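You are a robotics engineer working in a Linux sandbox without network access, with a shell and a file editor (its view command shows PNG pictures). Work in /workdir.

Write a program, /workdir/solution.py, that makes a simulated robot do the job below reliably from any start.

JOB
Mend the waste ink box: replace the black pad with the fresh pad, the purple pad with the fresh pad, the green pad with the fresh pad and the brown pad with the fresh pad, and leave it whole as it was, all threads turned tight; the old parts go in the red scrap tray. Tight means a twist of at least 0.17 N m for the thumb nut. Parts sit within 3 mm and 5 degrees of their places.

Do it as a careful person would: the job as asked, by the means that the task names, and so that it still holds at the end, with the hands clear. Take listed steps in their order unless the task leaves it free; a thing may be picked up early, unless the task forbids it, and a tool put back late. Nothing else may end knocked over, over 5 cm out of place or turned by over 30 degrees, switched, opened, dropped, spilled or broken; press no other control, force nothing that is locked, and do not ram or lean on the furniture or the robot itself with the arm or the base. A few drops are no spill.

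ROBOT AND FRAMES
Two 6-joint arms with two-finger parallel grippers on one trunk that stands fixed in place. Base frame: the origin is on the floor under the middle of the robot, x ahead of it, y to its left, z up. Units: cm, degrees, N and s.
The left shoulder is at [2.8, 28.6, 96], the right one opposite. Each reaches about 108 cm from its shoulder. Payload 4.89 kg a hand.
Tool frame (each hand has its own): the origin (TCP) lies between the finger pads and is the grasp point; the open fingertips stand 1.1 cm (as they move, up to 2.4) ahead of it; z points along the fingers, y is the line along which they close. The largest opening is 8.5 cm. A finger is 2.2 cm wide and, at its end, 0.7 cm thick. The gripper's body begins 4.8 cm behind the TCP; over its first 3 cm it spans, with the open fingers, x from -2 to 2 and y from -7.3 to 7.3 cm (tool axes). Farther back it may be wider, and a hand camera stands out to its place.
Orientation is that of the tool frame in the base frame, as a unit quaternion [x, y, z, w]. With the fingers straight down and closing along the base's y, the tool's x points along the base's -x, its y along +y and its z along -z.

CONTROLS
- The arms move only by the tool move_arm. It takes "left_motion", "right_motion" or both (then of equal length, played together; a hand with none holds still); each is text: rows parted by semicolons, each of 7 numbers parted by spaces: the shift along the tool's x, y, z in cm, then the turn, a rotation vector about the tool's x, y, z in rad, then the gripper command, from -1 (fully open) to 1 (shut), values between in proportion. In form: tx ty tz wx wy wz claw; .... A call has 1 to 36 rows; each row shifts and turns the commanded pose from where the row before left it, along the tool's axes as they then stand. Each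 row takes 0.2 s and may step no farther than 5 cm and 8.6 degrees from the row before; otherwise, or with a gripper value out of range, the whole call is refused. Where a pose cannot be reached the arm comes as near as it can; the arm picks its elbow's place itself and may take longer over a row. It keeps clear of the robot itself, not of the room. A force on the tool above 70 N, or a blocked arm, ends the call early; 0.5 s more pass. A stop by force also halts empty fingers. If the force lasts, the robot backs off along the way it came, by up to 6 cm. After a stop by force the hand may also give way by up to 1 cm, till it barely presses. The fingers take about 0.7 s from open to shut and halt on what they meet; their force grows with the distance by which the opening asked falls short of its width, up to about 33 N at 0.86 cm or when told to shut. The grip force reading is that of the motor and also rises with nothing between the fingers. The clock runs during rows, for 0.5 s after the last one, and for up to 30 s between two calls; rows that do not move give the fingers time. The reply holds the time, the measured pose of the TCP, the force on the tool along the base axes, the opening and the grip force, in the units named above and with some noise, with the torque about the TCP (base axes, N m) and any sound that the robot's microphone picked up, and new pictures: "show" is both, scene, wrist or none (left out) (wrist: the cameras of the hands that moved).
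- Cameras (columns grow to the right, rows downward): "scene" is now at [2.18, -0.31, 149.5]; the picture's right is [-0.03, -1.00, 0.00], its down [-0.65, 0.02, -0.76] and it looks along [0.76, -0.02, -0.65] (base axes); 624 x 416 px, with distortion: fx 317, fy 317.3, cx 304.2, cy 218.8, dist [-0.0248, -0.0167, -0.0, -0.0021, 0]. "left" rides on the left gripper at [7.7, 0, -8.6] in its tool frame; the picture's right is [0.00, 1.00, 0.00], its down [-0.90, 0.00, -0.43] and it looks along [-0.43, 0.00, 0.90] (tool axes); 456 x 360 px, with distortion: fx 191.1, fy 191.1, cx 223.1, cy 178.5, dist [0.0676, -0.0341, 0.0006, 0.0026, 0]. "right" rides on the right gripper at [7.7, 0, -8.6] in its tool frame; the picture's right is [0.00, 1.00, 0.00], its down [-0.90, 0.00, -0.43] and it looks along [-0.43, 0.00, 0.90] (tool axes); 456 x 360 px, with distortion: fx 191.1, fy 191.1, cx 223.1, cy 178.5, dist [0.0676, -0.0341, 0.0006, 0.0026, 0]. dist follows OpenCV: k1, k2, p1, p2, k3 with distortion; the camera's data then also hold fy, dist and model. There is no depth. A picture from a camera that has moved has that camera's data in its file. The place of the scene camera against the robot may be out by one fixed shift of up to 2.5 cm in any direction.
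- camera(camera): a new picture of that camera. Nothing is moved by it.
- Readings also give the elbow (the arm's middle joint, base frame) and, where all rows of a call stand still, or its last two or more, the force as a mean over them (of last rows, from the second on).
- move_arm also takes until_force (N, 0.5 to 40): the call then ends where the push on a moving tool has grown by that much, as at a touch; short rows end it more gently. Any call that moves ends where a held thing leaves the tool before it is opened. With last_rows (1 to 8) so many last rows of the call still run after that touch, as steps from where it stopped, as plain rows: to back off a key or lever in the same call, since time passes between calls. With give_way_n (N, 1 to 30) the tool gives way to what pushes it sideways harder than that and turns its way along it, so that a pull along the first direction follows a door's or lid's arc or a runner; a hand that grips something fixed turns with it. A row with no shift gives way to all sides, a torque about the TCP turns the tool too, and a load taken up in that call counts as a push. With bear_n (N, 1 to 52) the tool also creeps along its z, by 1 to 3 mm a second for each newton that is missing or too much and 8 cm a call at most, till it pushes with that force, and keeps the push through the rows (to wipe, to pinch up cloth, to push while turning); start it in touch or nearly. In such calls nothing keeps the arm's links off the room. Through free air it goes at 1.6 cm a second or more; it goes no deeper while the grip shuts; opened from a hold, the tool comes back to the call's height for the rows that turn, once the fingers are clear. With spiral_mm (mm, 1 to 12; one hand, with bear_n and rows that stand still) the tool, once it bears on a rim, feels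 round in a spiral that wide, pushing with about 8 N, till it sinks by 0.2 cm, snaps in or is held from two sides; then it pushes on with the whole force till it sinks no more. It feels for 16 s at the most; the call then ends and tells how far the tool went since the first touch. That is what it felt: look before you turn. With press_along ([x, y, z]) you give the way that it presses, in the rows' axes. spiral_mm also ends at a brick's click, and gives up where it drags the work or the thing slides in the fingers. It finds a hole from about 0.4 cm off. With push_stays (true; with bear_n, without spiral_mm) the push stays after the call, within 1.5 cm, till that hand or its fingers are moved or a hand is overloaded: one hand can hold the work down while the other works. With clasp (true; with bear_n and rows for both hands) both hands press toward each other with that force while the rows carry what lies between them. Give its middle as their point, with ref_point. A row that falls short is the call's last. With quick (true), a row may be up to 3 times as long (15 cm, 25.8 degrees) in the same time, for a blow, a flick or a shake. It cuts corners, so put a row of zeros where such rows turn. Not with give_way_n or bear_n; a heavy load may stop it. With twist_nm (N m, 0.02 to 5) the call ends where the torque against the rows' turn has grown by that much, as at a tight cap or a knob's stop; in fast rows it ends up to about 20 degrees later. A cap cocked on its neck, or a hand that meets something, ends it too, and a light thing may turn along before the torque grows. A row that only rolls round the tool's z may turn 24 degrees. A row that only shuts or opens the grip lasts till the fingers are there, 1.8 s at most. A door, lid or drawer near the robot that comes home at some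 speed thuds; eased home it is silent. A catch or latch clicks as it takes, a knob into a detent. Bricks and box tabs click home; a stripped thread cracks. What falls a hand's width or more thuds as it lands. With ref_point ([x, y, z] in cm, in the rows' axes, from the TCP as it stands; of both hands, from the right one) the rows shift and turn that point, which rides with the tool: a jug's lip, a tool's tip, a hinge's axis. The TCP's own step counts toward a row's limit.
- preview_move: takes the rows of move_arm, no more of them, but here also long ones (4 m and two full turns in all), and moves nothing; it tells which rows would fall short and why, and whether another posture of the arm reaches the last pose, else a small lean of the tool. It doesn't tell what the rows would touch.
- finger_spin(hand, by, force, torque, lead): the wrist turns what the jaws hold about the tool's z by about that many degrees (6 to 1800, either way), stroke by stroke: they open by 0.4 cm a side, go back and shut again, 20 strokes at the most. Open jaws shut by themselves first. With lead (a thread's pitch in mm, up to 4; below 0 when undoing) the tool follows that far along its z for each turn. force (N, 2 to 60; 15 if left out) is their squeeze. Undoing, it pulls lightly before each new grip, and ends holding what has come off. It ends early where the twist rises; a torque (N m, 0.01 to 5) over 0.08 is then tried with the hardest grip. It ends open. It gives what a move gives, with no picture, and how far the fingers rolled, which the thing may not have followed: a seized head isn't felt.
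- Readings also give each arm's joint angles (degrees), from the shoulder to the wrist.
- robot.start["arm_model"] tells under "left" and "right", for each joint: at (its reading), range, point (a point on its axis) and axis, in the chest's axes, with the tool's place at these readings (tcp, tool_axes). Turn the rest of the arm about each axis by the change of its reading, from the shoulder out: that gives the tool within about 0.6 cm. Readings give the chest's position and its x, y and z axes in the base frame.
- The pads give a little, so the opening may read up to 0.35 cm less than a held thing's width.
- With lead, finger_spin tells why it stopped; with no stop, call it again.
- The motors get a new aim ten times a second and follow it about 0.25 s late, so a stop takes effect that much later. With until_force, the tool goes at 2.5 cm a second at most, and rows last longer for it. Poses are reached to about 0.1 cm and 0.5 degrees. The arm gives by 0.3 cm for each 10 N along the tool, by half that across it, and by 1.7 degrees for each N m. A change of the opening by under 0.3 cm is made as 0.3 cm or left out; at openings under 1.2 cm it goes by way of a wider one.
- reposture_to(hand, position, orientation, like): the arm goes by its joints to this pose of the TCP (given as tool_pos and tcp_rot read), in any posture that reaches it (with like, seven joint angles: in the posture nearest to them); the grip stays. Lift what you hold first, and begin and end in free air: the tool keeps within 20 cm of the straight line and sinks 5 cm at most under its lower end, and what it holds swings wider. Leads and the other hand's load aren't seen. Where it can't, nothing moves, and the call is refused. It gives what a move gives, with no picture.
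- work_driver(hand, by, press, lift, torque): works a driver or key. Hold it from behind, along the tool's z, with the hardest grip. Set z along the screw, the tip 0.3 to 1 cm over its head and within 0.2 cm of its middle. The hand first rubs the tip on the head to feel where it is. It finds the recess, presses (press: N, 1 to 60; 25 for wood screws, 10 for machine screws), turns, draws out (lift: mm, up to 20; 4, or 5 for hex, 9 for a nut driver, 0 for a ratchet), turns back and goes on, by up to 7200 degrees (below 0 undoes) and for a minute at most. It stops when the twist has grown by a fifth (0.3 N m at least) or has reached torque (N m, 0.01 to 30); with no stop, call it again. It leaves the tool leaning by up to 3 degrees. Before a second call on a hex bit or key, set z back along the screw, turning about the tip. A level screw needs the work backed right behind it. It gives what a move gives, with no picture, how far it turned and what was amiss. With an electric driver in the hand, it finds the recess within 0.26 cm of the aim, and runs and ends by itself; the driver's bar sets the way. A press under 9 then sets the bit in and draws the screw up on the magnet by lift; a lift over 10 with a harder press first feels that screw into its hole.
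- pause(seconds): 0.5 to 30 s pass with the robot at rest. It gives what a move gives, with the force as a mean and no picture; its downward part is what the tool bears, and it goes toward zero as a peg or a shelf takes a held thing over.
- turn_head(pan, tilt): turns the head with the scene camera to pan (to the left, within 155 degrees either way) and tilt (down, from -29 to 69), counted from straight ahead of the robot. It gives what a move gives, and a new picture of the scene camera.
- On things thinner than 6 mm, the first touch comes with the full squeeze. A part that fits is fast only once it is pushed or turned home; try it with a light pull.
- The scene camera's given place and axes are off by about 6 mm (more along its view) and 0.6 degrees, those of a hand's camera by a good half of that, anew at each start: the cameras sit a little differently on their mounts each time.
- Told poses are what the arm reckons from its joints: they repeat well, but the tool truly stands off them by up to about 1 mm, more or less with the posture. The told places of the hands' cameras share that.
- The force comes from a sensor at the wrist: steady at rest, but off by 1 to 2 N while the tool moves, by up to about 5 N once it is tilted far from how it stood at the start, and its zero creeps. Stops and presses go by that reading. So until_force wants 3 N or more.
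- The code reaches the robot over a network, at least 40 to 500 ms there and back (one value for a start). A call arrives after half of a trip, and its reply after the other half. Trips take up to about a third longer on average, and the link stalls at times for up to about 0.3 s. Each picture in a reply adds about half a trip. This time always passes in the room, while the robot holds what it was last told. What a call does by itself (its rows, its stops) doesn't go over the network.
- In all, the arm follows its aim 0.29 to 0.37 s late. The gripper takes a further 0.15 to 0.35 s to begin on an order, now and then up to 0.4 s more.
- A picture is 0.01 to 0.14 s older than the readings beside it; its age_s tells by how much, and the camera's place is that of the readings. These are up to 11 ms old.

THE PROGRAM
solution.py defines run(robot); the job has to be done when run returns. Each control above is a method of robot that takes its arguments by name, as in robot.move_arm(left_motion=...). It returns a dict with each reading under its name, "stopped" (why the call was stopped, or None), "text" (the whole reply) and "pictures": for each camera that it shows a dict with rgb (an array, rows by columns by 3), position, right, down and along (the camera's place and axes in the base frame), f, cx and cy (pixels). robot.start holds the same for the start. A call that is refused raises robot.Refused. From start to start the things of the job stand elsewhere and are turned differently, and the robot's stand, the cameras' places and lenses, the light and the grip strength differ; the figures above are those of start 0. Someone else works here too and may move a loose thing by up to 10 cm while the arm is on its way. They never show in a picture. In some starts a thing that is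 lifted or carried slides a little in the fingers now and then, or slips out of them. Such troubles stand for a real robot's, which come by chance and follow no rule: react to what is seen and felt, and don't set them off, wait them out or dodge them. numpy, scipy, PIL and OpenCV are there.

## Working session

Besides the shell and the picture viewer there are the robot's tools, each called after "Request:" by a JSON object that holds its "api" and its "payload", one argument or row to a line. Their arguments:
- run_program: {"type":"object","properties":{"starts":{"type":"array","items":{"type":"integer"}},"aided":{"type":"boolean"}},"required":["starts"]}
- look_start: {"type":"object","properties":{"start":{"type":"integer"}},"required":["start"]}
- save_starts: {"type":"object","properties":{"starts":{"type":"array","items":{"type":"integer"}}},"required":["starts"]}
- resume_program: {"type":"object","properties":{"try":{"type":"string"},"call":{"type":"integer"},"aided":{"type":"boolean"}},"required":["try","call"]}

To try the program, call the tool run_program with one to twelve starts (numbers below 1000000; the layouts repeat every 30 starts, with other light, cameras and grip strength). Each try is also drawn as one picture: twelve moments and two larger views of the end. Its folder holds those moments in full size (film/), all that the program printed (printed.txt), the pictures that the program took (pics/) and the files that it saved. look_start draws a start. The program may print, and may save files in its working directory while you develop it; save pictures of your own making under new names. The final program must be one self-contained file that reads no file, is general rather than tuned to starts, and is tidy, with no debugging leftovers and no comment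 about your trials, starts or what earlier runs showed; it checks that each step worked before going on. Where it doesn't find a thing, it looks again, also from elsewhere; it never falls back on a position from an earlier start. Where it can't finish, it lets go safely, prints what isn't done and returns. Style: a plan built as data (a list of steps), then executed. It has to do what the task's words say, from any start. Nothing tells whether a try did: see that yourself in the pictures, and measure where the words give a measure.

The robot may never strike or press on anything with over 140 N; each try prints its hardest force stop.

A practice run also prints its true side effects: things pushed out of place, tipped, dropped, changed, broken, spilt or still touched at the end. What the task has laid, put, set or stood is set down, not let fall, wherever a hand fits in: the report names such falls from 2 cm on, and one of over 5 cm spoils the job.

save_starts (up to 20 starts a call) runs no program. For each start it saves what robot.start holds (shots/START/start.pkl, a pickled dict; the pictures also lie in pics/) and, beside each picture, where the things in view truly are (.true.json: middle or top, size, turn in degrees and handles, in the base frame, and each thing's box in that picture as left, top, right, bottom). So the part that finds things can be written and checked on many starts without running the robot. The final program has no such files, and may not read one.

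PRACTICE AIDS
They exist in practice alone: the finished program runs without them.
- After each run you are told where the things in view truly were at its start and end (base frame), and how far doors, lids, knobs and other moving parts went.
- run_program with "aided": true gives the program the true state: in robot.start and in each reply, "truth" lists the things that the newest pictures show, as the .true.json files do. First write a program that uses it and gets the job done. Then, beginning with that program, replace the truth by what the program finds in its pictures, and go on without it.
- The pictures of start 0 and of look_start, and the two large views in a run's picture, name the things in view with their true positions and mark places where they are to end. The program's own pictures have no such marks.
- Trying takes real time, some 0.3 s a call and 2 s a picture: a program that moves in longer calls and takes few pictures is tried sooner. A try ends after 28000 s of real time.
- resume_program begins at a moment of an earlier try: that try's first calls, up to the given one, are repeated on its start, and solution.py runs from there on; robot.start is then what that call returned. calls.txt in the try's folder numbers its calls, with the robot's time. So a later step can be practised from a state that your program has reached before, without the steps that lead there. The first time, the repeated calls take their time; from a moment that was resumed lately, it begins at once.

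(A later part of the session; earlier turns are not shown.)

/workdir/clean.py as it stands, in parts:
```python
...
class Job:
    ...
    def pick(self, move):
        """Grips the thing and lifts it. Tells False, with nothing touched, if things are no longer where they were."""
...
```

Request:
{"api": "run_program", "payload": {
  "starts": [106,107,108,109,110,111,112,113,114,115,116,117],
  "aided": false
}}

```text
start 106: the program ran to its end; ended at 755 s after 326 calls; force stops 0; side effects: none; picture: runs/031_start106/film.png
truly, at the start (base frame, cm): fresh pad middle [75.9, -2.1, 76.5], turned 90.0 degrees; fresh pad middle [91.6, 2.4, 76.5], turned -16.0 degrees; fresh pad middle [87.5, 13.7, 76.5], turned -74.0 degrees; fresh pad middle [75.8, 9.2, 76.5], turned -82.0 degrees; box cover middle [86.7, -13.0, 78.2], turned -90.0 degrees; thumb nut middle [86.7, -13.0, 80.0], turned -90.0 degrees; red scrap tray top [83.2, -34.0, 75.0], turned -90.0 degrees; scrap tray middle [83.2, -34.0, 76.0], turned -90.0 degrees
truly, at the end (base frame, cm): fresh pad middle [86.7, -7.7, 76.9], turned 90.0 degrees; fresh pad middle [86.7, -15.2, 76.9], turned 90.0 degrees; fresh pad middle [86.6, -18.3, 76.9], turned -91.0 degrees; fresh pad middle [86.6, -10.9, 76.9], turned -90.0 degrees; box cover middle [86.6, -13.0, 78.2], turned -90.0 degrees; thumb nut middle [86.7, -13.0, 80.0], turned -179.0 degrees; black pad middle [76.9, -32.8, 76.9], turned -179.0 degrees; purple pad middle [80.5, -32.8, 76.9], turned -179.0 degrees; green pad middle [84.0, -32.8, 76.9], turned -179.0 degrees; brown pad middle [87.5, -32.7, 76.9], turned -179.0 degrees
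truly, parts that move: control panel turns from 0 (shut) to 72 (open) degrees: 57 at the start, 57 to 57 on the way, 57 at the end; output tray slides from 0 (shut) to 160 (open) mm: 160 at the start, 160 to 160 on the way, 160 at the end; start key slides from 0 (shut) to 1 (open) mm: -0 at the start, -0 to -0 on the way, -0 at the end; ink key slides from 0 (shut) to 1 (open) mm: -0 at the start, -0 to -0 on the way, -0 at the end; menu key slides from 0 (shut) to 1 (open) mm: -0 at the start, -0 to -0 on the way, -0 at the end; test key slides from 0 (shut) to 1 (open) mm: -0 at the start, -0 to -0 on the way, -0 at the end; plus key slides from 0 (shut) to 1 (open) mm: -0 at the start, -0 to -0 on the way, -0 at the end
The box is mended.

start 107: the program ran to its end; ended at 830 s after 325 calls; force stops 0; side effects: none; picture: runs/031_start107/film.png
truly, at the start (base frame, cm): fresh pad middle [71.3, 18.4, 76.5], turned -152.0 degrees; fresh pad middle [82.0, 14.5, 76.5], turned -114.0 degrees; fresh pad middle [86.9, 24.3, 76.5], turned 176.0 degrees; fresh pad middle [76.5, 21.1, 76.5], turned 169.0 degrees; box cover middle [81.7, 2.0, 78.2], turned -90.0 degrees; thumb nut middle [81.7, 2.0, 80.0], turned -90.0 degrees; red scrap tray top [78.2, -19.0, 75.0], turned -90.0 degrees; scrap tray middle [78.2, -19.0, 76.0], turned -90.0 degrees; grey job board middle [78.2, 2.0, 74.7], turned -90.0 degrees; waste ink box middle [81.7, 2.0, 77.6], turned -90.0 degrees
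truly, at the end (base frame, cm): box cover middle [81.6, 2.0, 78.2], turned -91.0 degrees; thumb nut middle [81.7, 2.0, 80.0], turned 158.0 degrees; black pad middle [75.3, -14.9, 76.9], turned -89.0 degrees; purple pad middle [74.6, -18.4, 76.9], turned -89.0 degrees; green pad middle [80.2, -17.7, 76.9], turned 1.0 degrees; brown pad middle [84.5, -17.5, 76.9], turned -179.0 degrees; red scrap tray top [78.2, -19.0, 75.0], turned -90.0 degrees
truly, parts that move: control panel turns from 0 (shut) to 72 (open) degrees: 57 at the start, 57 to 57 on the way, 57 at the end; output tray slides from 0 (shut) to 160 (open) mm: 160 at the start, 160 to 160 on the way, 160 at the end
While trying to screw the thumb nut on tight: the fingers didn't shut on the thumb nut as they should
The box is mended.

start 108: the program ran to its end; ended at 729 s after 314 calls; force stops 0; side effects: none; picture: runs/031_start108/film.png
truly, at the start (base frame, cm): fresh pad middle [75.7, 27.6, 76.5], turned -83.0 degrees; fresh pad middle [64.5, 24.6, 76.5], turned 100.0 degrees; fresh pad middle [69.4, 34.9, 76.5], turned -110.0 degrees; fresh pad middle [68.0, 7.2, 76.5], turned 44.0 degrees; box cover middle [76.7, 7.0, 78.2], turned -90.0 degrees; thumb nut middle [76.7, 7.0, 80.0], turned -90.0 degrees; red scrap tray top [73.2, -14.0, 75.0], turned -90.0 degrees; scrap tray middle [73.2, -14.0, 76.0], turned -90.0 degrees; waste ink box leaflet middle [91.5, 7.8, 87.2], turned -90.0 degrees; waste ink box middle [76.7, 7.0, 77.6], turned -90.0 degrees; grey job board middle [73.2, 7.0, 74.7], turned -90.0 degrees; start key middle [106.3, 31.8, 85.8], slid to -0.0 (shut 0.0, open 0.1); stop key middle [106.3, 35.0, 85.8], slid to -0.0 (shut 0.0, open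 0.1); ink key middle [107.5, 32.6, 86.6], slid to -0.0 (shut 0.0, open 0.1); menu key middle [107.5, 34.2, 86.6], slid to -0.0 (shut 0.0, open 0.1); feed key middle [107.5, 31.0, 86.6], slid to -0.0 (shut 0.0, open 0.1)
truly, at the end (base frame, cm): box cover middle [76.7, 7.0, 78.2], turned -90.0 degrees; thumb nut middle [76.7, 7.0, 80.0], turned -153.0 degrees; black pad middle [70.5, -10.0, 76.9], turned -90.0 degrees; purple pad middle [75.3, -12.7, 76.9], turned 1.0 degrees; green pad middle [71.2, -17.6, 76.9], turned -90.0 degrees; brown pad middle [78.8, -12.7, 76.9], turned 1.0 degrees; red scrap tray top [73.2, -14.0, 75.0], turned -90.0 degrees
truly, parts that move: start key slides from 0 (shut) to 1 (open) mm: -0 at the start, -0 to -0 on the way, -0 at the end; stop key slides from 0 (shut) to 1 (open) mm: -0 at the start, -0 to -0 on the way, -0 at the end; ink key slides from 0 (shut) to 1 (open) mm: -0 at the start, -0 to -0 on the way, -0 at the end; menu key slides from 0 (shut) to 1 (open) mm: -0 at the start, -0 to -0 on the way, -0 at the end; feed key slides from 0 (shut) to 1 (open) mm: -0 at the start, -0 to -0 on the way, -0 at the end; control panel turns from 0 (shut) to 72 (open) degrees: 57 at the start, 57 to 57 on the way, 57 at the end; output tray slides from 0 (shut) to 160 (open) mm: 160 at the start, 160 to 160 on the way, 160 at the end; back key slides from 0 (shut) to 1 (open) mm: -0 at the start, -0 to -0 on the way, -0 at the end
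The box is mended.

start 109: the program ran to its end; ended at 748 s after 319 calls; force stops 0; side effects: none; picture: runs/031_start109/film.png
truly, at the start (base frame, cm): fresh pad middle [68.7, 28.5, 76.5], turned 39.0 degrees; fresh pad middle [85.7, 19.0, 76.5], turned -116.0 degrees; fresh pad middle [76.3, 29.9, 76.5], turned 136.0 degrees; fresh pad middle [73.5, 7.7, 76.5], turned 13.0 degrees; box cover middle [81.7, 2.0, 78.2], turned -90.0 degrees; thumb nut middle [81.7, 2.0, 80.0], turned -90.0 degrees; red scrap tray top [78.2, -19.0, 75.0], turned -90.0 degrees; scrap tray middle [78.2, -19.0, 76.0], turned -90.0 degrees; grey job board middle [78.2, 2.0, 74.7], turned -90.0 degrees; waste ink box middle [81.7, 2.0, 77.6], turned -90.0 degrees
truly, at the end (base frame, cm): box cover middle [81.8, 2.1, 78.2], turned -91.0 degrees; thumb nut middle [81.7, 2.0, 80.0], turned -153.0 degrees; black pad middle [75.7, -14.8, 76.9], turned -90.0 degrees; purple pad middle [74.9, -18.3, 76.9], turned -90.0 degrees; green pad middle [80.4, -17.7, 76.9], turned 180.0 degrees; brown pad middle [84.7, -17.5, 76.9], turned -180.0 degrees; red scrap tray top [78.2, -19.0, 75.0], turned -90.0 degrees
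truly, parts that move: control panel turns from 0 (shut) to 72 (open) degrees: 57 at the start, 57 to 57 on the way, 57 at the end; output tray slides from 0 (shut) to 160 (open) mm: 160 at the start, 160 to 160 on the way, 160 at the end; start key slides from 0 (shut) to 1 (open) mm: -0 at the start, -0 to -0 on the way, -0 at the end; stop key slides from 0 (shut) to 1 (open) mm: -0 at the start, -0 to -0 on the way, -0 at the end; feed key slides from 0 (shut) to 1 (open) mm: -0 at the start, -0 to -0 on the way, -0 at the end; ink key slides from 0 (shut) to 1 (open) mm: -0 at the start, -0 to -0 on the way, -0 at the end; menu key slides from 0 (shut) to 1 (open) mm: -0 at the start, -0 to -0 on the way, -0 at the end; clean key slides from 0 (shut) to 1 (open) mm: -0 at the start, -0 to -0 on the way, -0 at the end
The box is mended.

start 110: the program ran to its end; ended at 772 s after 366 calls; force stops 0; side effects: none; picture: runs/031_start110/film.png
truly, at the start (base frame, cm): fresh pad middle [82.2, 22.8, 76.5], turned 45.0 degrees; fresh pad middle [71.7, 23.6, 76.5], turned -60.0 degrees; fresh pad middle [71.7, 0.1, 76.5], turned -68.0 degrees; fresh pad middle [71.8, 9.4, 76.5], turned 6.0 degrees; box cover middle [81.7, 2.0, 78.2], turned -90.0 degrees; thumb nut middle [81.7, 2.0, 80.0], turned -90.0 degrees; red scrap tray top [78.2, -19.0, 75.0], turned -90.0 degrees; scrap tray middle [78.2, -19.0, 76.0], turned -90.0 degrees; grey job board middle [78.2, 2.0, 74.7], turned -90.0 degrees; waste ink box middle [81.7, 2.0, 77.6], turned -90.0 degrees
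truly, at the end (base frame, cm): box cover middle [81.6, 1.9, 78.2], turned -91.0 degrees; thumb nut middle [81.7, 2.0, 80.0], turned -156.0 degrees; black pad middle [78.3, -13.9, 76.9], turned -88.0 degrees; purple pad middle [74.7, -18.4, 76.9], turned -89.0 degrees; green pad middle [73.4, -22.5, 76.9], turned -89.0 degrees; brown pad middle [83.2, -17.7, 76.9], turned -180.0 degrees; red scrap tray top [78.2, -19.0, 75.0], turned -90.0 degrees
truly, parts that move: stop key slides from 0 (shut) to 1 (open) mm: -0 at the start, -0 to -0 on the way, -0 at the end; control panel turns from 0 (shut) to 72 (open) degrees: 57 at the start, 57 to 57 on the way, 57 at the end; output tray slides from 0 (shut) to 160 (open) mm: 160 at the start, 160 to 160 on the way, 160 at the end
The box is mended.

start 111: the program ran to its end; ended at 752 s after 314 calls; force stops 0; side effects: none; picture: runs/031_start111/film.png
truly, at the start (base frame, cm): fresh pad middle [75.3, 17.0, 76.5], turned -69.0 degrees; fresh pad middle [72.1, 10.5, 76.5], turned -154.0 degrees; fresh pad middle [64.2, 15.2, 76.5], turned 31.0 degrees; fresh pad middle [65.4, -2.3, 76.5], turned -128.0 degrees; box cover middle [76.7, -8.0, 78.2], turned -90.0 degrees; thumb nut middle [76.7, -8.0, 80.0], turned -90.0 degrees; red scrap tray top [73.2, -29.0, 75.0], turned -90.0 degrees; scrap tray middle [73.2, -29.0, 76.0], turned -90.0 degrees; grey job board middle [73.2, -8.0, 74.7], turned -90.0 degrees; waste ink box middle [76.7, -8.0, 77.6], turned -90.0 degrees; waste ink box leaflet middle [91.5, -7.2, 87.2], turned -90.0 degrees; funnel middle [92.5, -31.5, 76.9], turned -70.0 degrees
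truly, at the end (base frame, cm): fresh pad middle [76.8, -10.1, 76.9], turned -90.0 degrees; box cover middle [76.8, -8.1, 78.2], turned -90.0 degrees; thumb nut middle [76.7, -8.0, 80.0], turned -157.0 degrees; black pad middle [66.9, -27.8, 76.9], turned -179.0 degrees; purple pad middle [70.5, -27.8, 76.9], turned -179.0 degrees; green pad middle [79.6, -27.7, 76.9], turned -179.0 degrees; brown pad middle [76.2, -27.7, 76.9], turned -179.0 degrees; red scrap tray top [73.2, -29.0, 75.0], turned -90.0 degrees; scrap tray middle [73.2, -29.0, 76.0], turned -90.0 degrees; spray bottle trigger middle [90.5, 58.6, 96.5], turned to -0.0 degrees (shut 0.0, open 20.0)
truly, parts that move: spray bottle trigger turns from 0 (shut) to 20 (open) degrees: -0 at the start, -0 to -0 on the way, -0 at the end; start key slides from 0 (shut) to 1 (open) mm: -0 at the start, -0 to -0 on the way, -0 at the end; stop key slides from 0 (shut) to 1 (open) mm: -0 at the start, -0 to -0 on the way, -0 at the end; control panel turns from 0 (shut) to 72 (open) degrees: 57 at the start, 57 to 57 on the way, 57 at the end; output tray slides from 0 (shut) to 160 (open) mm: 160 at the start, 160 to 160 on the way, 160 at the end
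The box is mended.

start 112: the program ran to its end; ended at 667 s after 312 calls; force stops 0; side effects: none; picture: runs/031_start112/film.png
truly, at the start (base frame, cm): fresh pad middle [83.1, 14.1, 76.5], turned -76.0 degrees; fresh pad middle [71.2, 9.5, 76.5], turned 6.0 degrees; fresh pad middle [73.3, 28.2, 76.5], turned -109.0 degrees; fresh pad middle [75.5, 21.9, 76.5], turned 155.0 degrees; box cover middle [81.7, 2.0, 78.2], turned -90.0 degrees; thumb nut middle [81.7, 2.0, 80.0], turned -90.0 degrees; red scrap tray top [78.2, -19.0, 75.0], turned -90.0 degrees; scrap tray middle [78.2, -19.0, 76.0], turned -90.0 degrees; grey job board middle [78.2, 2.0, 74.7], turned -90.0 degrees; waste ink box middle [81.7, 2.0, 77.6], turned -90.0 degrees
truly, at the end (base frame, cm): box cover middle [81.6, 2.0, 78.2], turned -90.0 degrees; thumb nut middle [81.7, 2.0, 80.0], turned -152.0 degrees; black pad middle [75.5, -15.0, 76.9], turned -90.0 degrees; purple pad middle [74.8, -18.4, 76.9], turned -90.0 degrees; green pad middle [79.7, -20.7, 76.9], turned 0.0 degrees; brown pad middle [83.7, -17.7, 76.9], turned 180.0 degrees; red scrap tray top [78.2, -19.0, 75.0], turned -90.0 degrees
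truly, parts that move: control panel turns from 0 (shut) to 72 (open) degrees: 57 at the start, 57 to 57 on the way, 57 at the end; output tray slides from 0 (shut) to 160 (open) mm: 160 at the start, 160 to 160 on the way, 160 at the end
The box is mended.

start 113: the program ran to its end; ended at 952 s after 338 calls; force stops 0; side effects: none; picture: runs/031_start113/film.png
truly, at the start (base frame, cm): fresh pad middle [91.7, 29.2, 76.5], turned -129.0 degrees; fresh pad middle [78.8, 10.3, 76.5], turned -179.0 degrees; fresh pad middle [85.0, 22.7, 76.5], turned -69.0 degrees; fresh pad middle [83.5, 17.0, 76.5], turned 56.0 degrees; box cover middle [86.7, 2.0, 78.2], turned -90.0 degrees; thumb nut middle [86.7, 2.0, 80.0], turned -90.0 degrees; red scrap tray top [83.2, -19.0, 75.0], turned -90.0 degrees; scrap tray middle [83.2, -19.0, 76.0], turned -90.0 degrees; grey job board middle [83.2, 2.0, 74.7], turned -90.0 degrees; waste ink box middle [86.7, 2.0, 77.6], turned -90.0 degrees
truly, at the end (base frame, cm): box cover middle [86.6, 1.9, 78.2], turned -90.0 degrees; thumb nut middle [86.7, 2.0, 80.0], turned -153.0 degrees; black pad middle [77.1, -17.7, 76.9], turned 1.0 degrees; purple pad middle [80.6, -16.9, 76.9], turned 0.0 degrees; green pad middle [89.4, -17.5, 76.9], turned -180.0 degrees; brown pad middle [86.0, -17.6, 76.9], turned -180.0 degrees; red scrap tray top [83.2, -19.0, 75.0], turned -90.0 degrees
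truly, parts that move: control panel turns from 0 (shut) to 72 (open) degrees: 57 at the start, 57 to 57 on the way, 57 at the end; start key slides from 0 (shut) to 1 (open) mm: -0 at the start, -0 to -0 on the way, -0 at the end; stop key slides from 0 (shut) to 1 (open) mm: -0 at the start, -0 to -0 on the way, -0 at the end; feed key slides from 0 (shut) to 1 (open) mm: -0 at the start, -0 to -0 on the way, -0 at the end; ink key slides from 0 (shut) to 1 (open) mm: -0 at the start, -0 to -0 on the way, -0 at the end; menu key slides from 0 (shut) to 1 (open) mm: -0 at the start, -0 to -0 on the way, -0 at the end; back key slides from 0 (shut) to 1 (open) mm: -0 at the start, -0 to -0 on the way, -0 at the end; clean key slides from 0 (shut) to 1 (open) mm: -0 at the start, -0 to -0 on the way, -0 at the end
The box is mended.

start 114: the program ran to its end; ended at 934 s after 341 calls; force stops 0; side effects: none; picture: runs/031_start114/film.png
truly, at the start (base frame, cm): fresh pad middle [77.5, 12.2, 76.5], turned 44.0 degrees; fresh pad middle [88.3, 5.7, 76.5], turned -113.0 degrees; fresh pad middle [74.1, 3.0, 76.5], turned -81.0 degrees; fresh pad middle [75.3, 20.7, 76.5], turned -99.0 degrees; box cover middle [86.7, -8.0, 78.2], turned -90.0 degrees; thumb nut middle [86.7, -8.0, 80.0], turned -90.0 degrees; red scrap tray top [83.2, -29.0, 75.0], turned -90.0 degrees; scrap tray middle [83.2, -29.0, 76.0], turned -90.0 degrees; grey job board middle [83.2, -8.0, 74.7], turned -90.0 degrees; waste ink box middle [86.7, -8.0, 77.6], turned -90.0 degrees
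truly, at the end (base frame, cm): fresh pad middle [86.7, -13.3, 76.9], turned -90.0 degrees; fresh pad middle [86.6, -10.3, 76.9], turned -90.0 degrees; fresh pad middle [86.7, -5.8, 76.9], turned -90.0 degrees; fresh pad middle [86.7, -2.7, 76.9], turned -90.0 degrees; box cover middle [86.6, -8.1, 78.2], turned -90.0 degrees; thumb nut middle [86.7, -8.1, 80.0], turned 175.0 degrees; black pad middle [77.0, -28.0, 76.9], turned 179.0 degrees; purple pad middle [80.7, -28.0, 76.9], turned 179.0 degrees; green pad middle [84.1, -28.1, 76.9], turned 179.0 degrees; brown pad middle [89.8, -28.2, 76.9], turned 180.0 degrees; red scrap tray top [83.2, -29.0, 75.0], turned -90.0 degrees
truly, parts that move: control panel turns from 0 (shut) to 72 (open) degrees: 57 at the start, 57 to 57 on the way, 57 at the end; output tray slides from 0 (shut) to 160 (open) mm: 160 at the start, 160 to 160 on the way, 160 at the end; start key slides from 0 (shut) to 1 (open) mm: -0 at the start, -0 to -0 on the way, -0 at the end; scan key slides from 0 (shut) to 1 (open) mm: -0 at the start, -0 to -0 on the way, -0 at the end; copy key slides from 0 (shut) to 1 (open) mm: -0 at the start, -0 to -0 on the way, -0 at the end
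While trying to fit a fresh pad in place of the black one: the fresh pad slipped out of the fingers
The box is mended.

start 115: the program ran to its end; ended at 773 s after 337 calls; force stops 0; side effects: none; picture: runs/031_start115/film.png
truly, at the start (base frame, cm): fresh pad middle [80.2, 26.0, 76.5], turned 97.0 degrees; fresh pad middle [88.6, 9.5, 76.5], turned -15.0 degrees; fresh pad middle [87.2, 19.0, 76.5], turned 112.0 degrees; fresh pad middle [73.5, 13.7, 76.5], turned -1.0 degrees; box cover middle [86.7, -3.0, 78.2], turned -90.0 degrees; thumb nut middle [86.7, -3.0, 80.0], turned -90.0 degrees; red scrap tray top [83.2, -24.0, 75.0], turned -90.0 degrees; scrap tray middle [83.2, -24.0, 76.0], turned -90.0 degrees; spray bottle trigger middle [100.5, 63.6, 96.5], turned to -0.0 degrees (shut 0.0, open 20.0); spray bottle middle [100.5, 60.0, 87.5], turned -90.0 degrees
truly, at the end (base frame, cm): fresh pad middle [86.7, -8.4, 76.9], turned 90.0 degrees; fresh pad middle [86.7, -0.9, 76.9], turned -90.0 degrees; fresh pad middle [86.7, -5.2, 76.9], turned 90.0 degrees; fresh pad middle [86.7, 2.2, 76.9], turned 90.0 degrees; box cover middle [86.7, -3.1, 78.2], turned -90.0 degrees; thumb nut middle [86.7, -3.1, 80.0], turned -156.0 degrees; black pad middle [77.3, -22.9, 76.9], turned -179.0 degrees; purple pad middle [84.4, -20.0, 76.9], turned -90.0 degrees; green pad middle [89.9, -22.9, 76.9], turned -180.0 degrees; brown pad middle [81.6, -27.8, 76.9], turned -90.0 degrees; red scrap tray top [83.2, -24.0, 75.0], turned -90.0 degrees
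truly, parts that move: spray bottle trigger turns from 0 (shut) to 20 (open) degrees: -0 at the start, -0 to -0 on the way, -0 at the end; start key slides from 0 (shut) to 1 (open) mm: -0 at the start, -0 to -0 on the way, -0 at the end; stop key slides from 0 (shut) to 1 (open) mm: -0 at the start, -0 to -0 on the way, -0 at the end; control panel turns from 0 (shut) to 72 (open) degrees: 57 at the start, 57 to 57 on the way, 57 at the end; output tray slides from 0 (shut) to 160 (open) mm: 160 at the start, 160 to 160 on the way, 160 at the end; feed key slides from 0 (shut) to 1 (open) mm: -0 at the start, -0 to -0 on the way, -0 at the end; ink key slides from 0 (shut) to 1 (open) mm: -0 at the start, -0 to -0 on the way, -0 at the end; menu key slides from 0 (shut) to 1 (open) mm: -0 at the start, -0 to -0 on the way, -0 at the end
While trying to take the cover off: the cover slipped out of the fingers
The box is mended.

start 116: the program ran to its end; ended at 663 s after 306 calls; force stops 0; side effects: none; picture: runs/031_start116/film.png
truly, at the start (base frame, cm): fresh pad middle [77.2, 14.8, 76.5], turned -56.0 degrees; fresh pad middle [68.2, -16.4, 76.5], turned -129.0 degrees; fresh pad middle [80.3, 4.2, 76.5], turned 92.0 degrees; fresh pad middle [69.8, -5.3, 76.5], turned 5.0 degrees; box cover middle [76.7, -8.0, 78.2], turned -90.0 degrees; thumb nut middle [76.7, -8.0, 80.0], turned -90.0 degrees; red scrap tray top [73.2, -29.0, 75.0], turned -90.0 degrees; scrap tray middle [73.2, -29.0, 76.0], turned -90.0 degrees; grey job board middle [73.2, -8.0, 74.7], turned -90.0 degrees; waste ink box middle [76.7, -8.0, 77.6], turned -90.0 degrees
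truly, at the end (base frame, cm): fresh pad middle [76.7, -5.9, 76.9], turned -91.0 degrees; fresh pad middle [76.7, -10.2, 76.9], turned 90.0 degrees; fresh pad middle [76.7, -2.6, 76.9], turned 90.0 degrees; box cover middle [76.7, -8.0, 78.2], turned -90.0 degrees; thumb nut middle [76.7, -8.0, 80.0], turned -157.0 degrees; black pad middle [66.8, -27.6, 76.9], turned 180.0 degrees; purple pad middle [70.3, -27.6, 76.9], turned 180.0 degrees; green pad middle [73.8, -27.6, 76.9], turned 180.0 degrees; brown pad middle [77.3, -27.6, 76.9], turned 180.0 degrees; red scrap tray top [73.2, -29.0, 75.0], turned -90.0 degrees; scrap tray middle [73.2, -29.0, 76.0], turned -90.0 degrees; spray bottle trigger middle [90.5, 58.7, 96.5], turned to -0.0 degrees (shut 0.0, open 20.0)
truly, parts that move: spray bottle trigger turns from 0 (shut) to 20 (open) degrees: -0 at the start, -0 to -0 on the way, -0 at the end; control panel turns from 0 (shut) to 72 (open) degrees: 57 at the start, 57 to 57 on the way, 57 at the end; output tray slides from 0 (shut) to 160 (open) mm: 160 at the start, 160 to 160 on the way, 160 at the end
The box is mended.

start 117: the program ran to its end; ended at 761 s after 318 calls; force stops 0; side effects: none; picture: runs/031_start117/film.png
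truly, at the start (base frame, cm): fresh pad middle [77.4, 29.1, 76.5], turned -167.0 degrees; fresh pad middle [76.6, 13.9, 76.5], turned -65.0 degrees; fresh pad middle [90.1, 19.4, 76.5], turned -97.0 degrees; fresh pad middle [90.8, 13.8, 76.5], turned -69.0 degrees; box cover middle [86.7, 2.0, 78.2], turned -90.0 degrees; thumb nut middle [86.7, 2.0, 80.0], turned -90.0 degrees; red scrap tray top [83.2, -19.0, 75.0], turned -90.0 degrees; scrap tray middle [83.2, -19.0, 76.0], turned -90.0 degrees; grey job board middle [83.2, 2.0, 74.7], turned -90.0 degrees
truly, at the end (base frame, cm): box cover middle [86.7, 2.0, 78.2], turned -90.0 degrees; thumb nut middle [86.7, 2.0, 80.0], turned -159.0 degrees; black pad middle [76.9, -17.8, 76.9], turned 0.0 degrees; purple pad middle [81.0, -17.7, 76.9], turned 1.0 degrees; green pad middle [89.4, -17.5, 76.9], turned -179.0 degrees; brown pad middle [84.5, -17.6, 76.9], turned -179.0 degrees; red scrap tray top [83.2, -19.0, 75.0], turned -90.0 degrees
truly, parts that move: control panel turns from 0 (shut) to 72 (open) degrees: 57 at the start, 57 to 57 on the way, 57 at the end; output tray slides from 0 (shut) to 160 (open) mm: 160 at the start, 160 to 160 on the way, 160 at the end
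The box is mended.
```

```bash
cd /workdir && python3 - <<'E'
from PIL import Image, ImageDraw
import glob,json,numpy as np
# for each try: the last hand picture taken over the open box, before the cover goes on
tiles=[]
for n in range(106,118):
    d=f'runs/031_start{n}'
    im=Image.open(d+'/film.png').convert('RGB')
    t=im.crop((680,600,1240,1000)).resize((420,300)); ImageDraw.Draw(t).text((4,4),str(n),fill=(255,255,0)); tiles.append(t)
M=Image.new('RGB',(420*4,300*3))
for i,t in enumerate(tiles): M.paste(t,(420*(i%4),300*(i//4)))
M.save('tmp/ends031.png')
E
ls runs/031_start110/pics | grep png | tr '\n' ' '
```

```text
000_left.png 000_right.png 000_scene.png 003_scene.png 005_left.png 008_left.png 010_left.png 013_left.png 016_left.png 026_right.png 029_right.png 031_right.png 034_right.png 036_right.png 040_right.png 099_left.png 105_left.png 108_left.png 112_left.png 116_left.png 122_left.png 124_left.png 127_left.png 134_left.png 139_left.png 141_left.png 148_left.png 154_left.png 156_left.png 163_left.png 168_left.png 171_left.png 177_left.png 184_left.png 186_left.png 193_left.png 195_left.png 200_left.png 202_left.png 209_left.png 214_left.png 218_right.png 224_right.png 230_right.png 233_left.png 240_left.png 245_left.png 247_left.png 250_left.png 255_left.png 261_left.png 263_left.png 270_left.png 275_left.png 410_left.png 
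```

View /workdir/runs/031_start115/film.png

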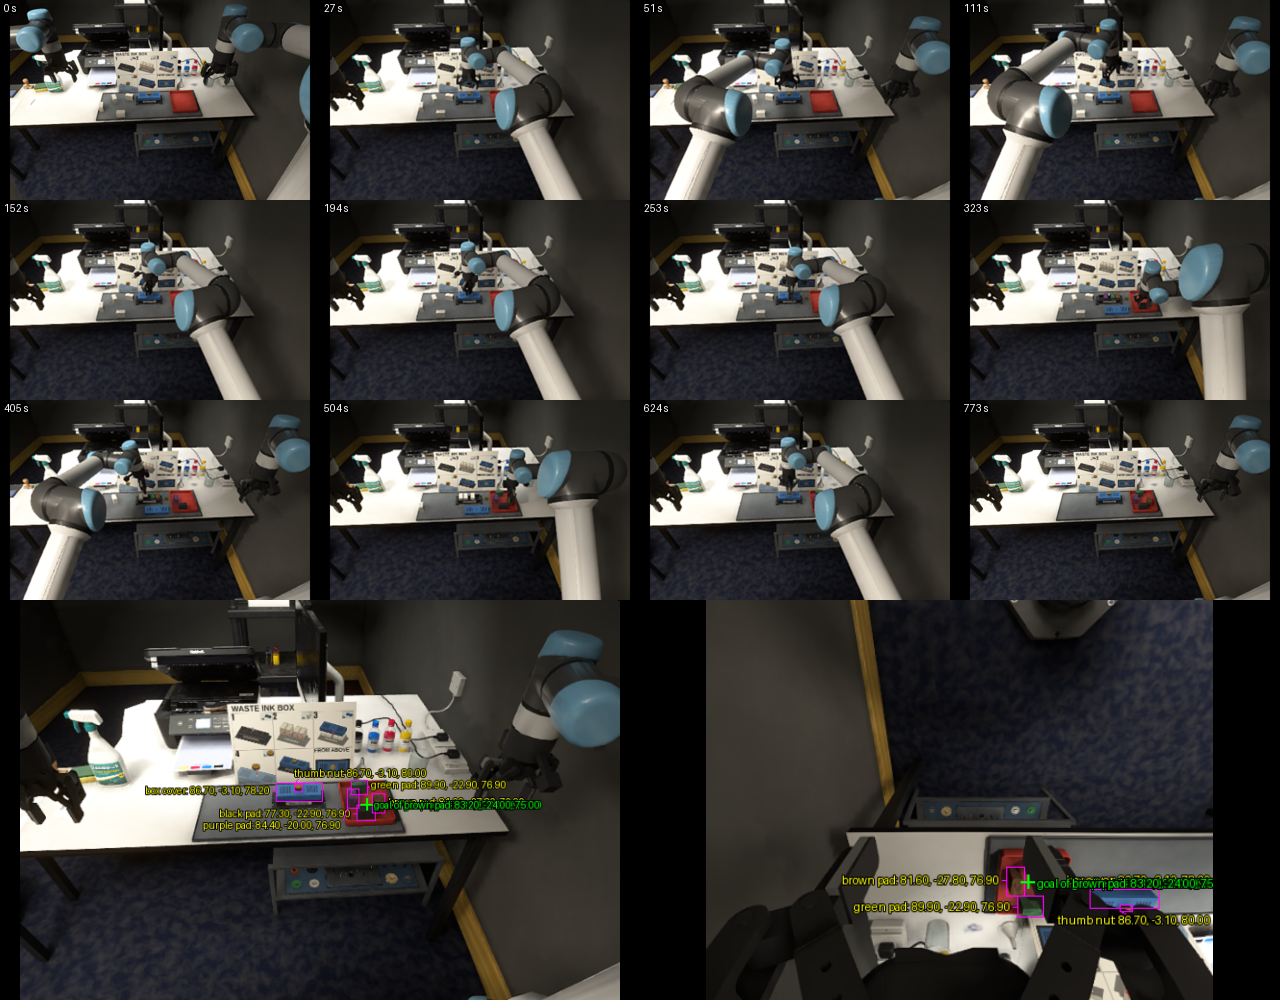

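```bash
cd /workdir && cat > tmp/openbox.py <<'E'
import sys,glob
from PIL import Image, ImageDraw
tiles=[]
for d in sorted(glob.glob(f'runs/{sys.argv[1]}_start*')):
    ps=sorted(p for p in glob.glob(d+'/pics/*.png') if 'scene' not in p)
    # the look after the last pad is set down precedes: cover pick(2), carry, after; nut pick, carry, after; tray
    k=int(sys.argv[2]); im=Image.open(ps[k]).convert('RGB').resize((380,300))
    ImageDraw.Draw(im).text((4,4),d[-3:]+' '+ps[k].split('/')[-1],fill=(255,255,0)); tiles.append(im)
M=Image.new('RGB',(380*4,300*3))
for i,t in enumerate(tiles): M.paste(t,(380*(i%4),300*(i//4)))
M.save('tmp/open.png')
E
python3 tmp/openbox.py 031 -9
```

```text
(no output)
```

View /workdir/tmp/open.png

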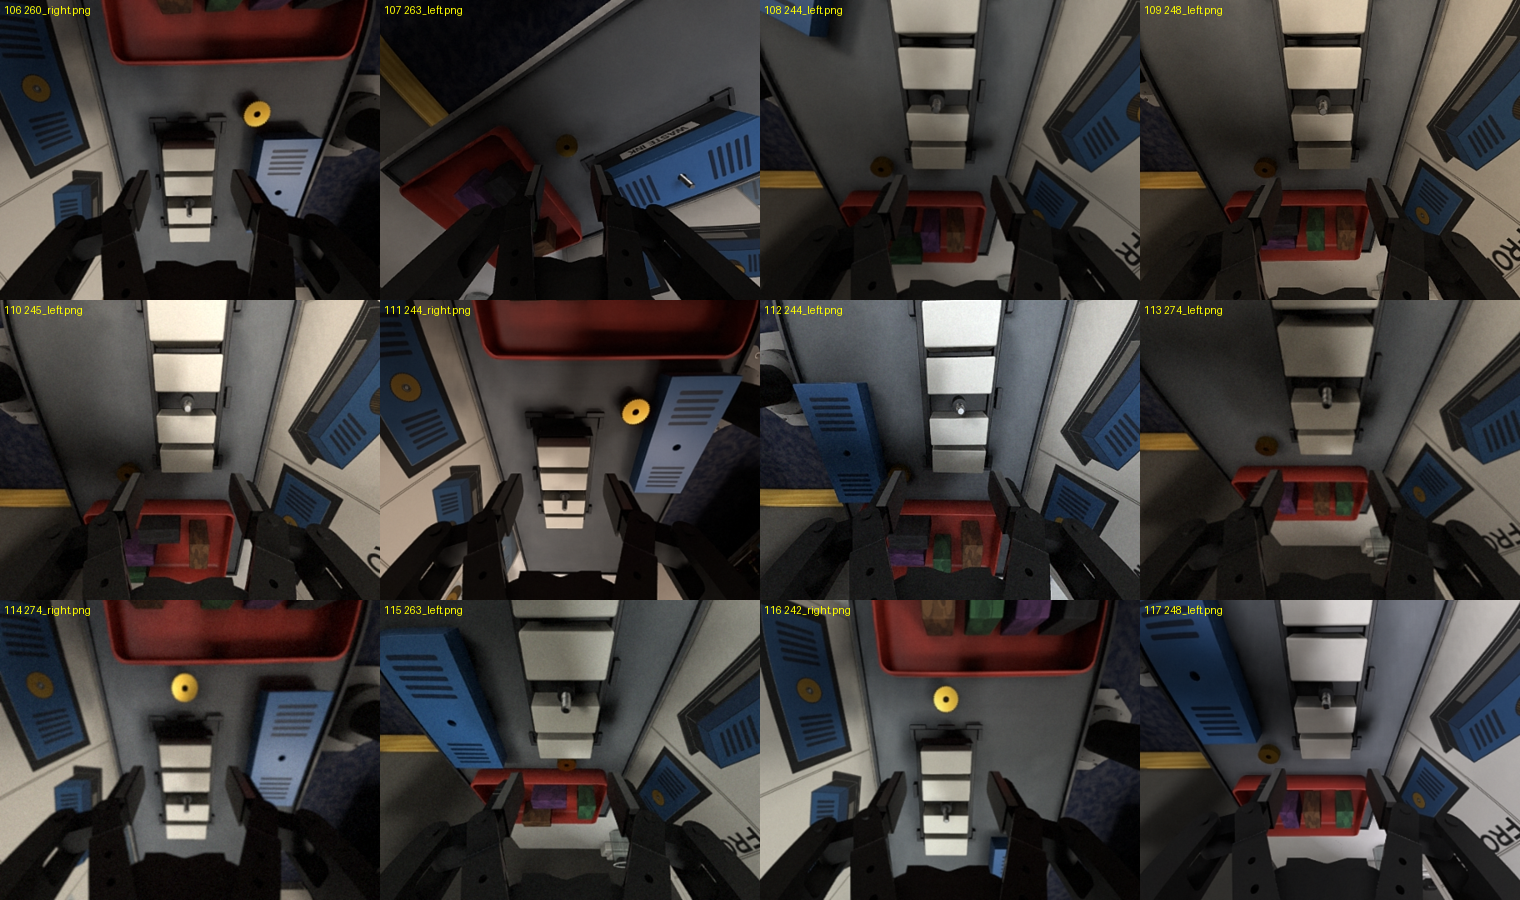

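```bash
cd /workdir && python3 - <<'E'
import glob
from PIL import Image, ImageDraw
ps=sorted(p for p in glob.glob('runs/031_start107/pics/*.png') if 'scene' not in p)
M=Image.new('RGB',(304*4,240*3))
for i,p in enumerate(ps[-15:-3]):
    im=Image.open(p).convert('RGB').resize((304,240)); ImageDraw.Draw(im).text((4,4),p.split('/')[-1],fill=(255,255,0)); M.paste(im,(304*(i%4),240*(i//4)))
M.save('tmp/open.png')
E
```

```text
(no output)
```

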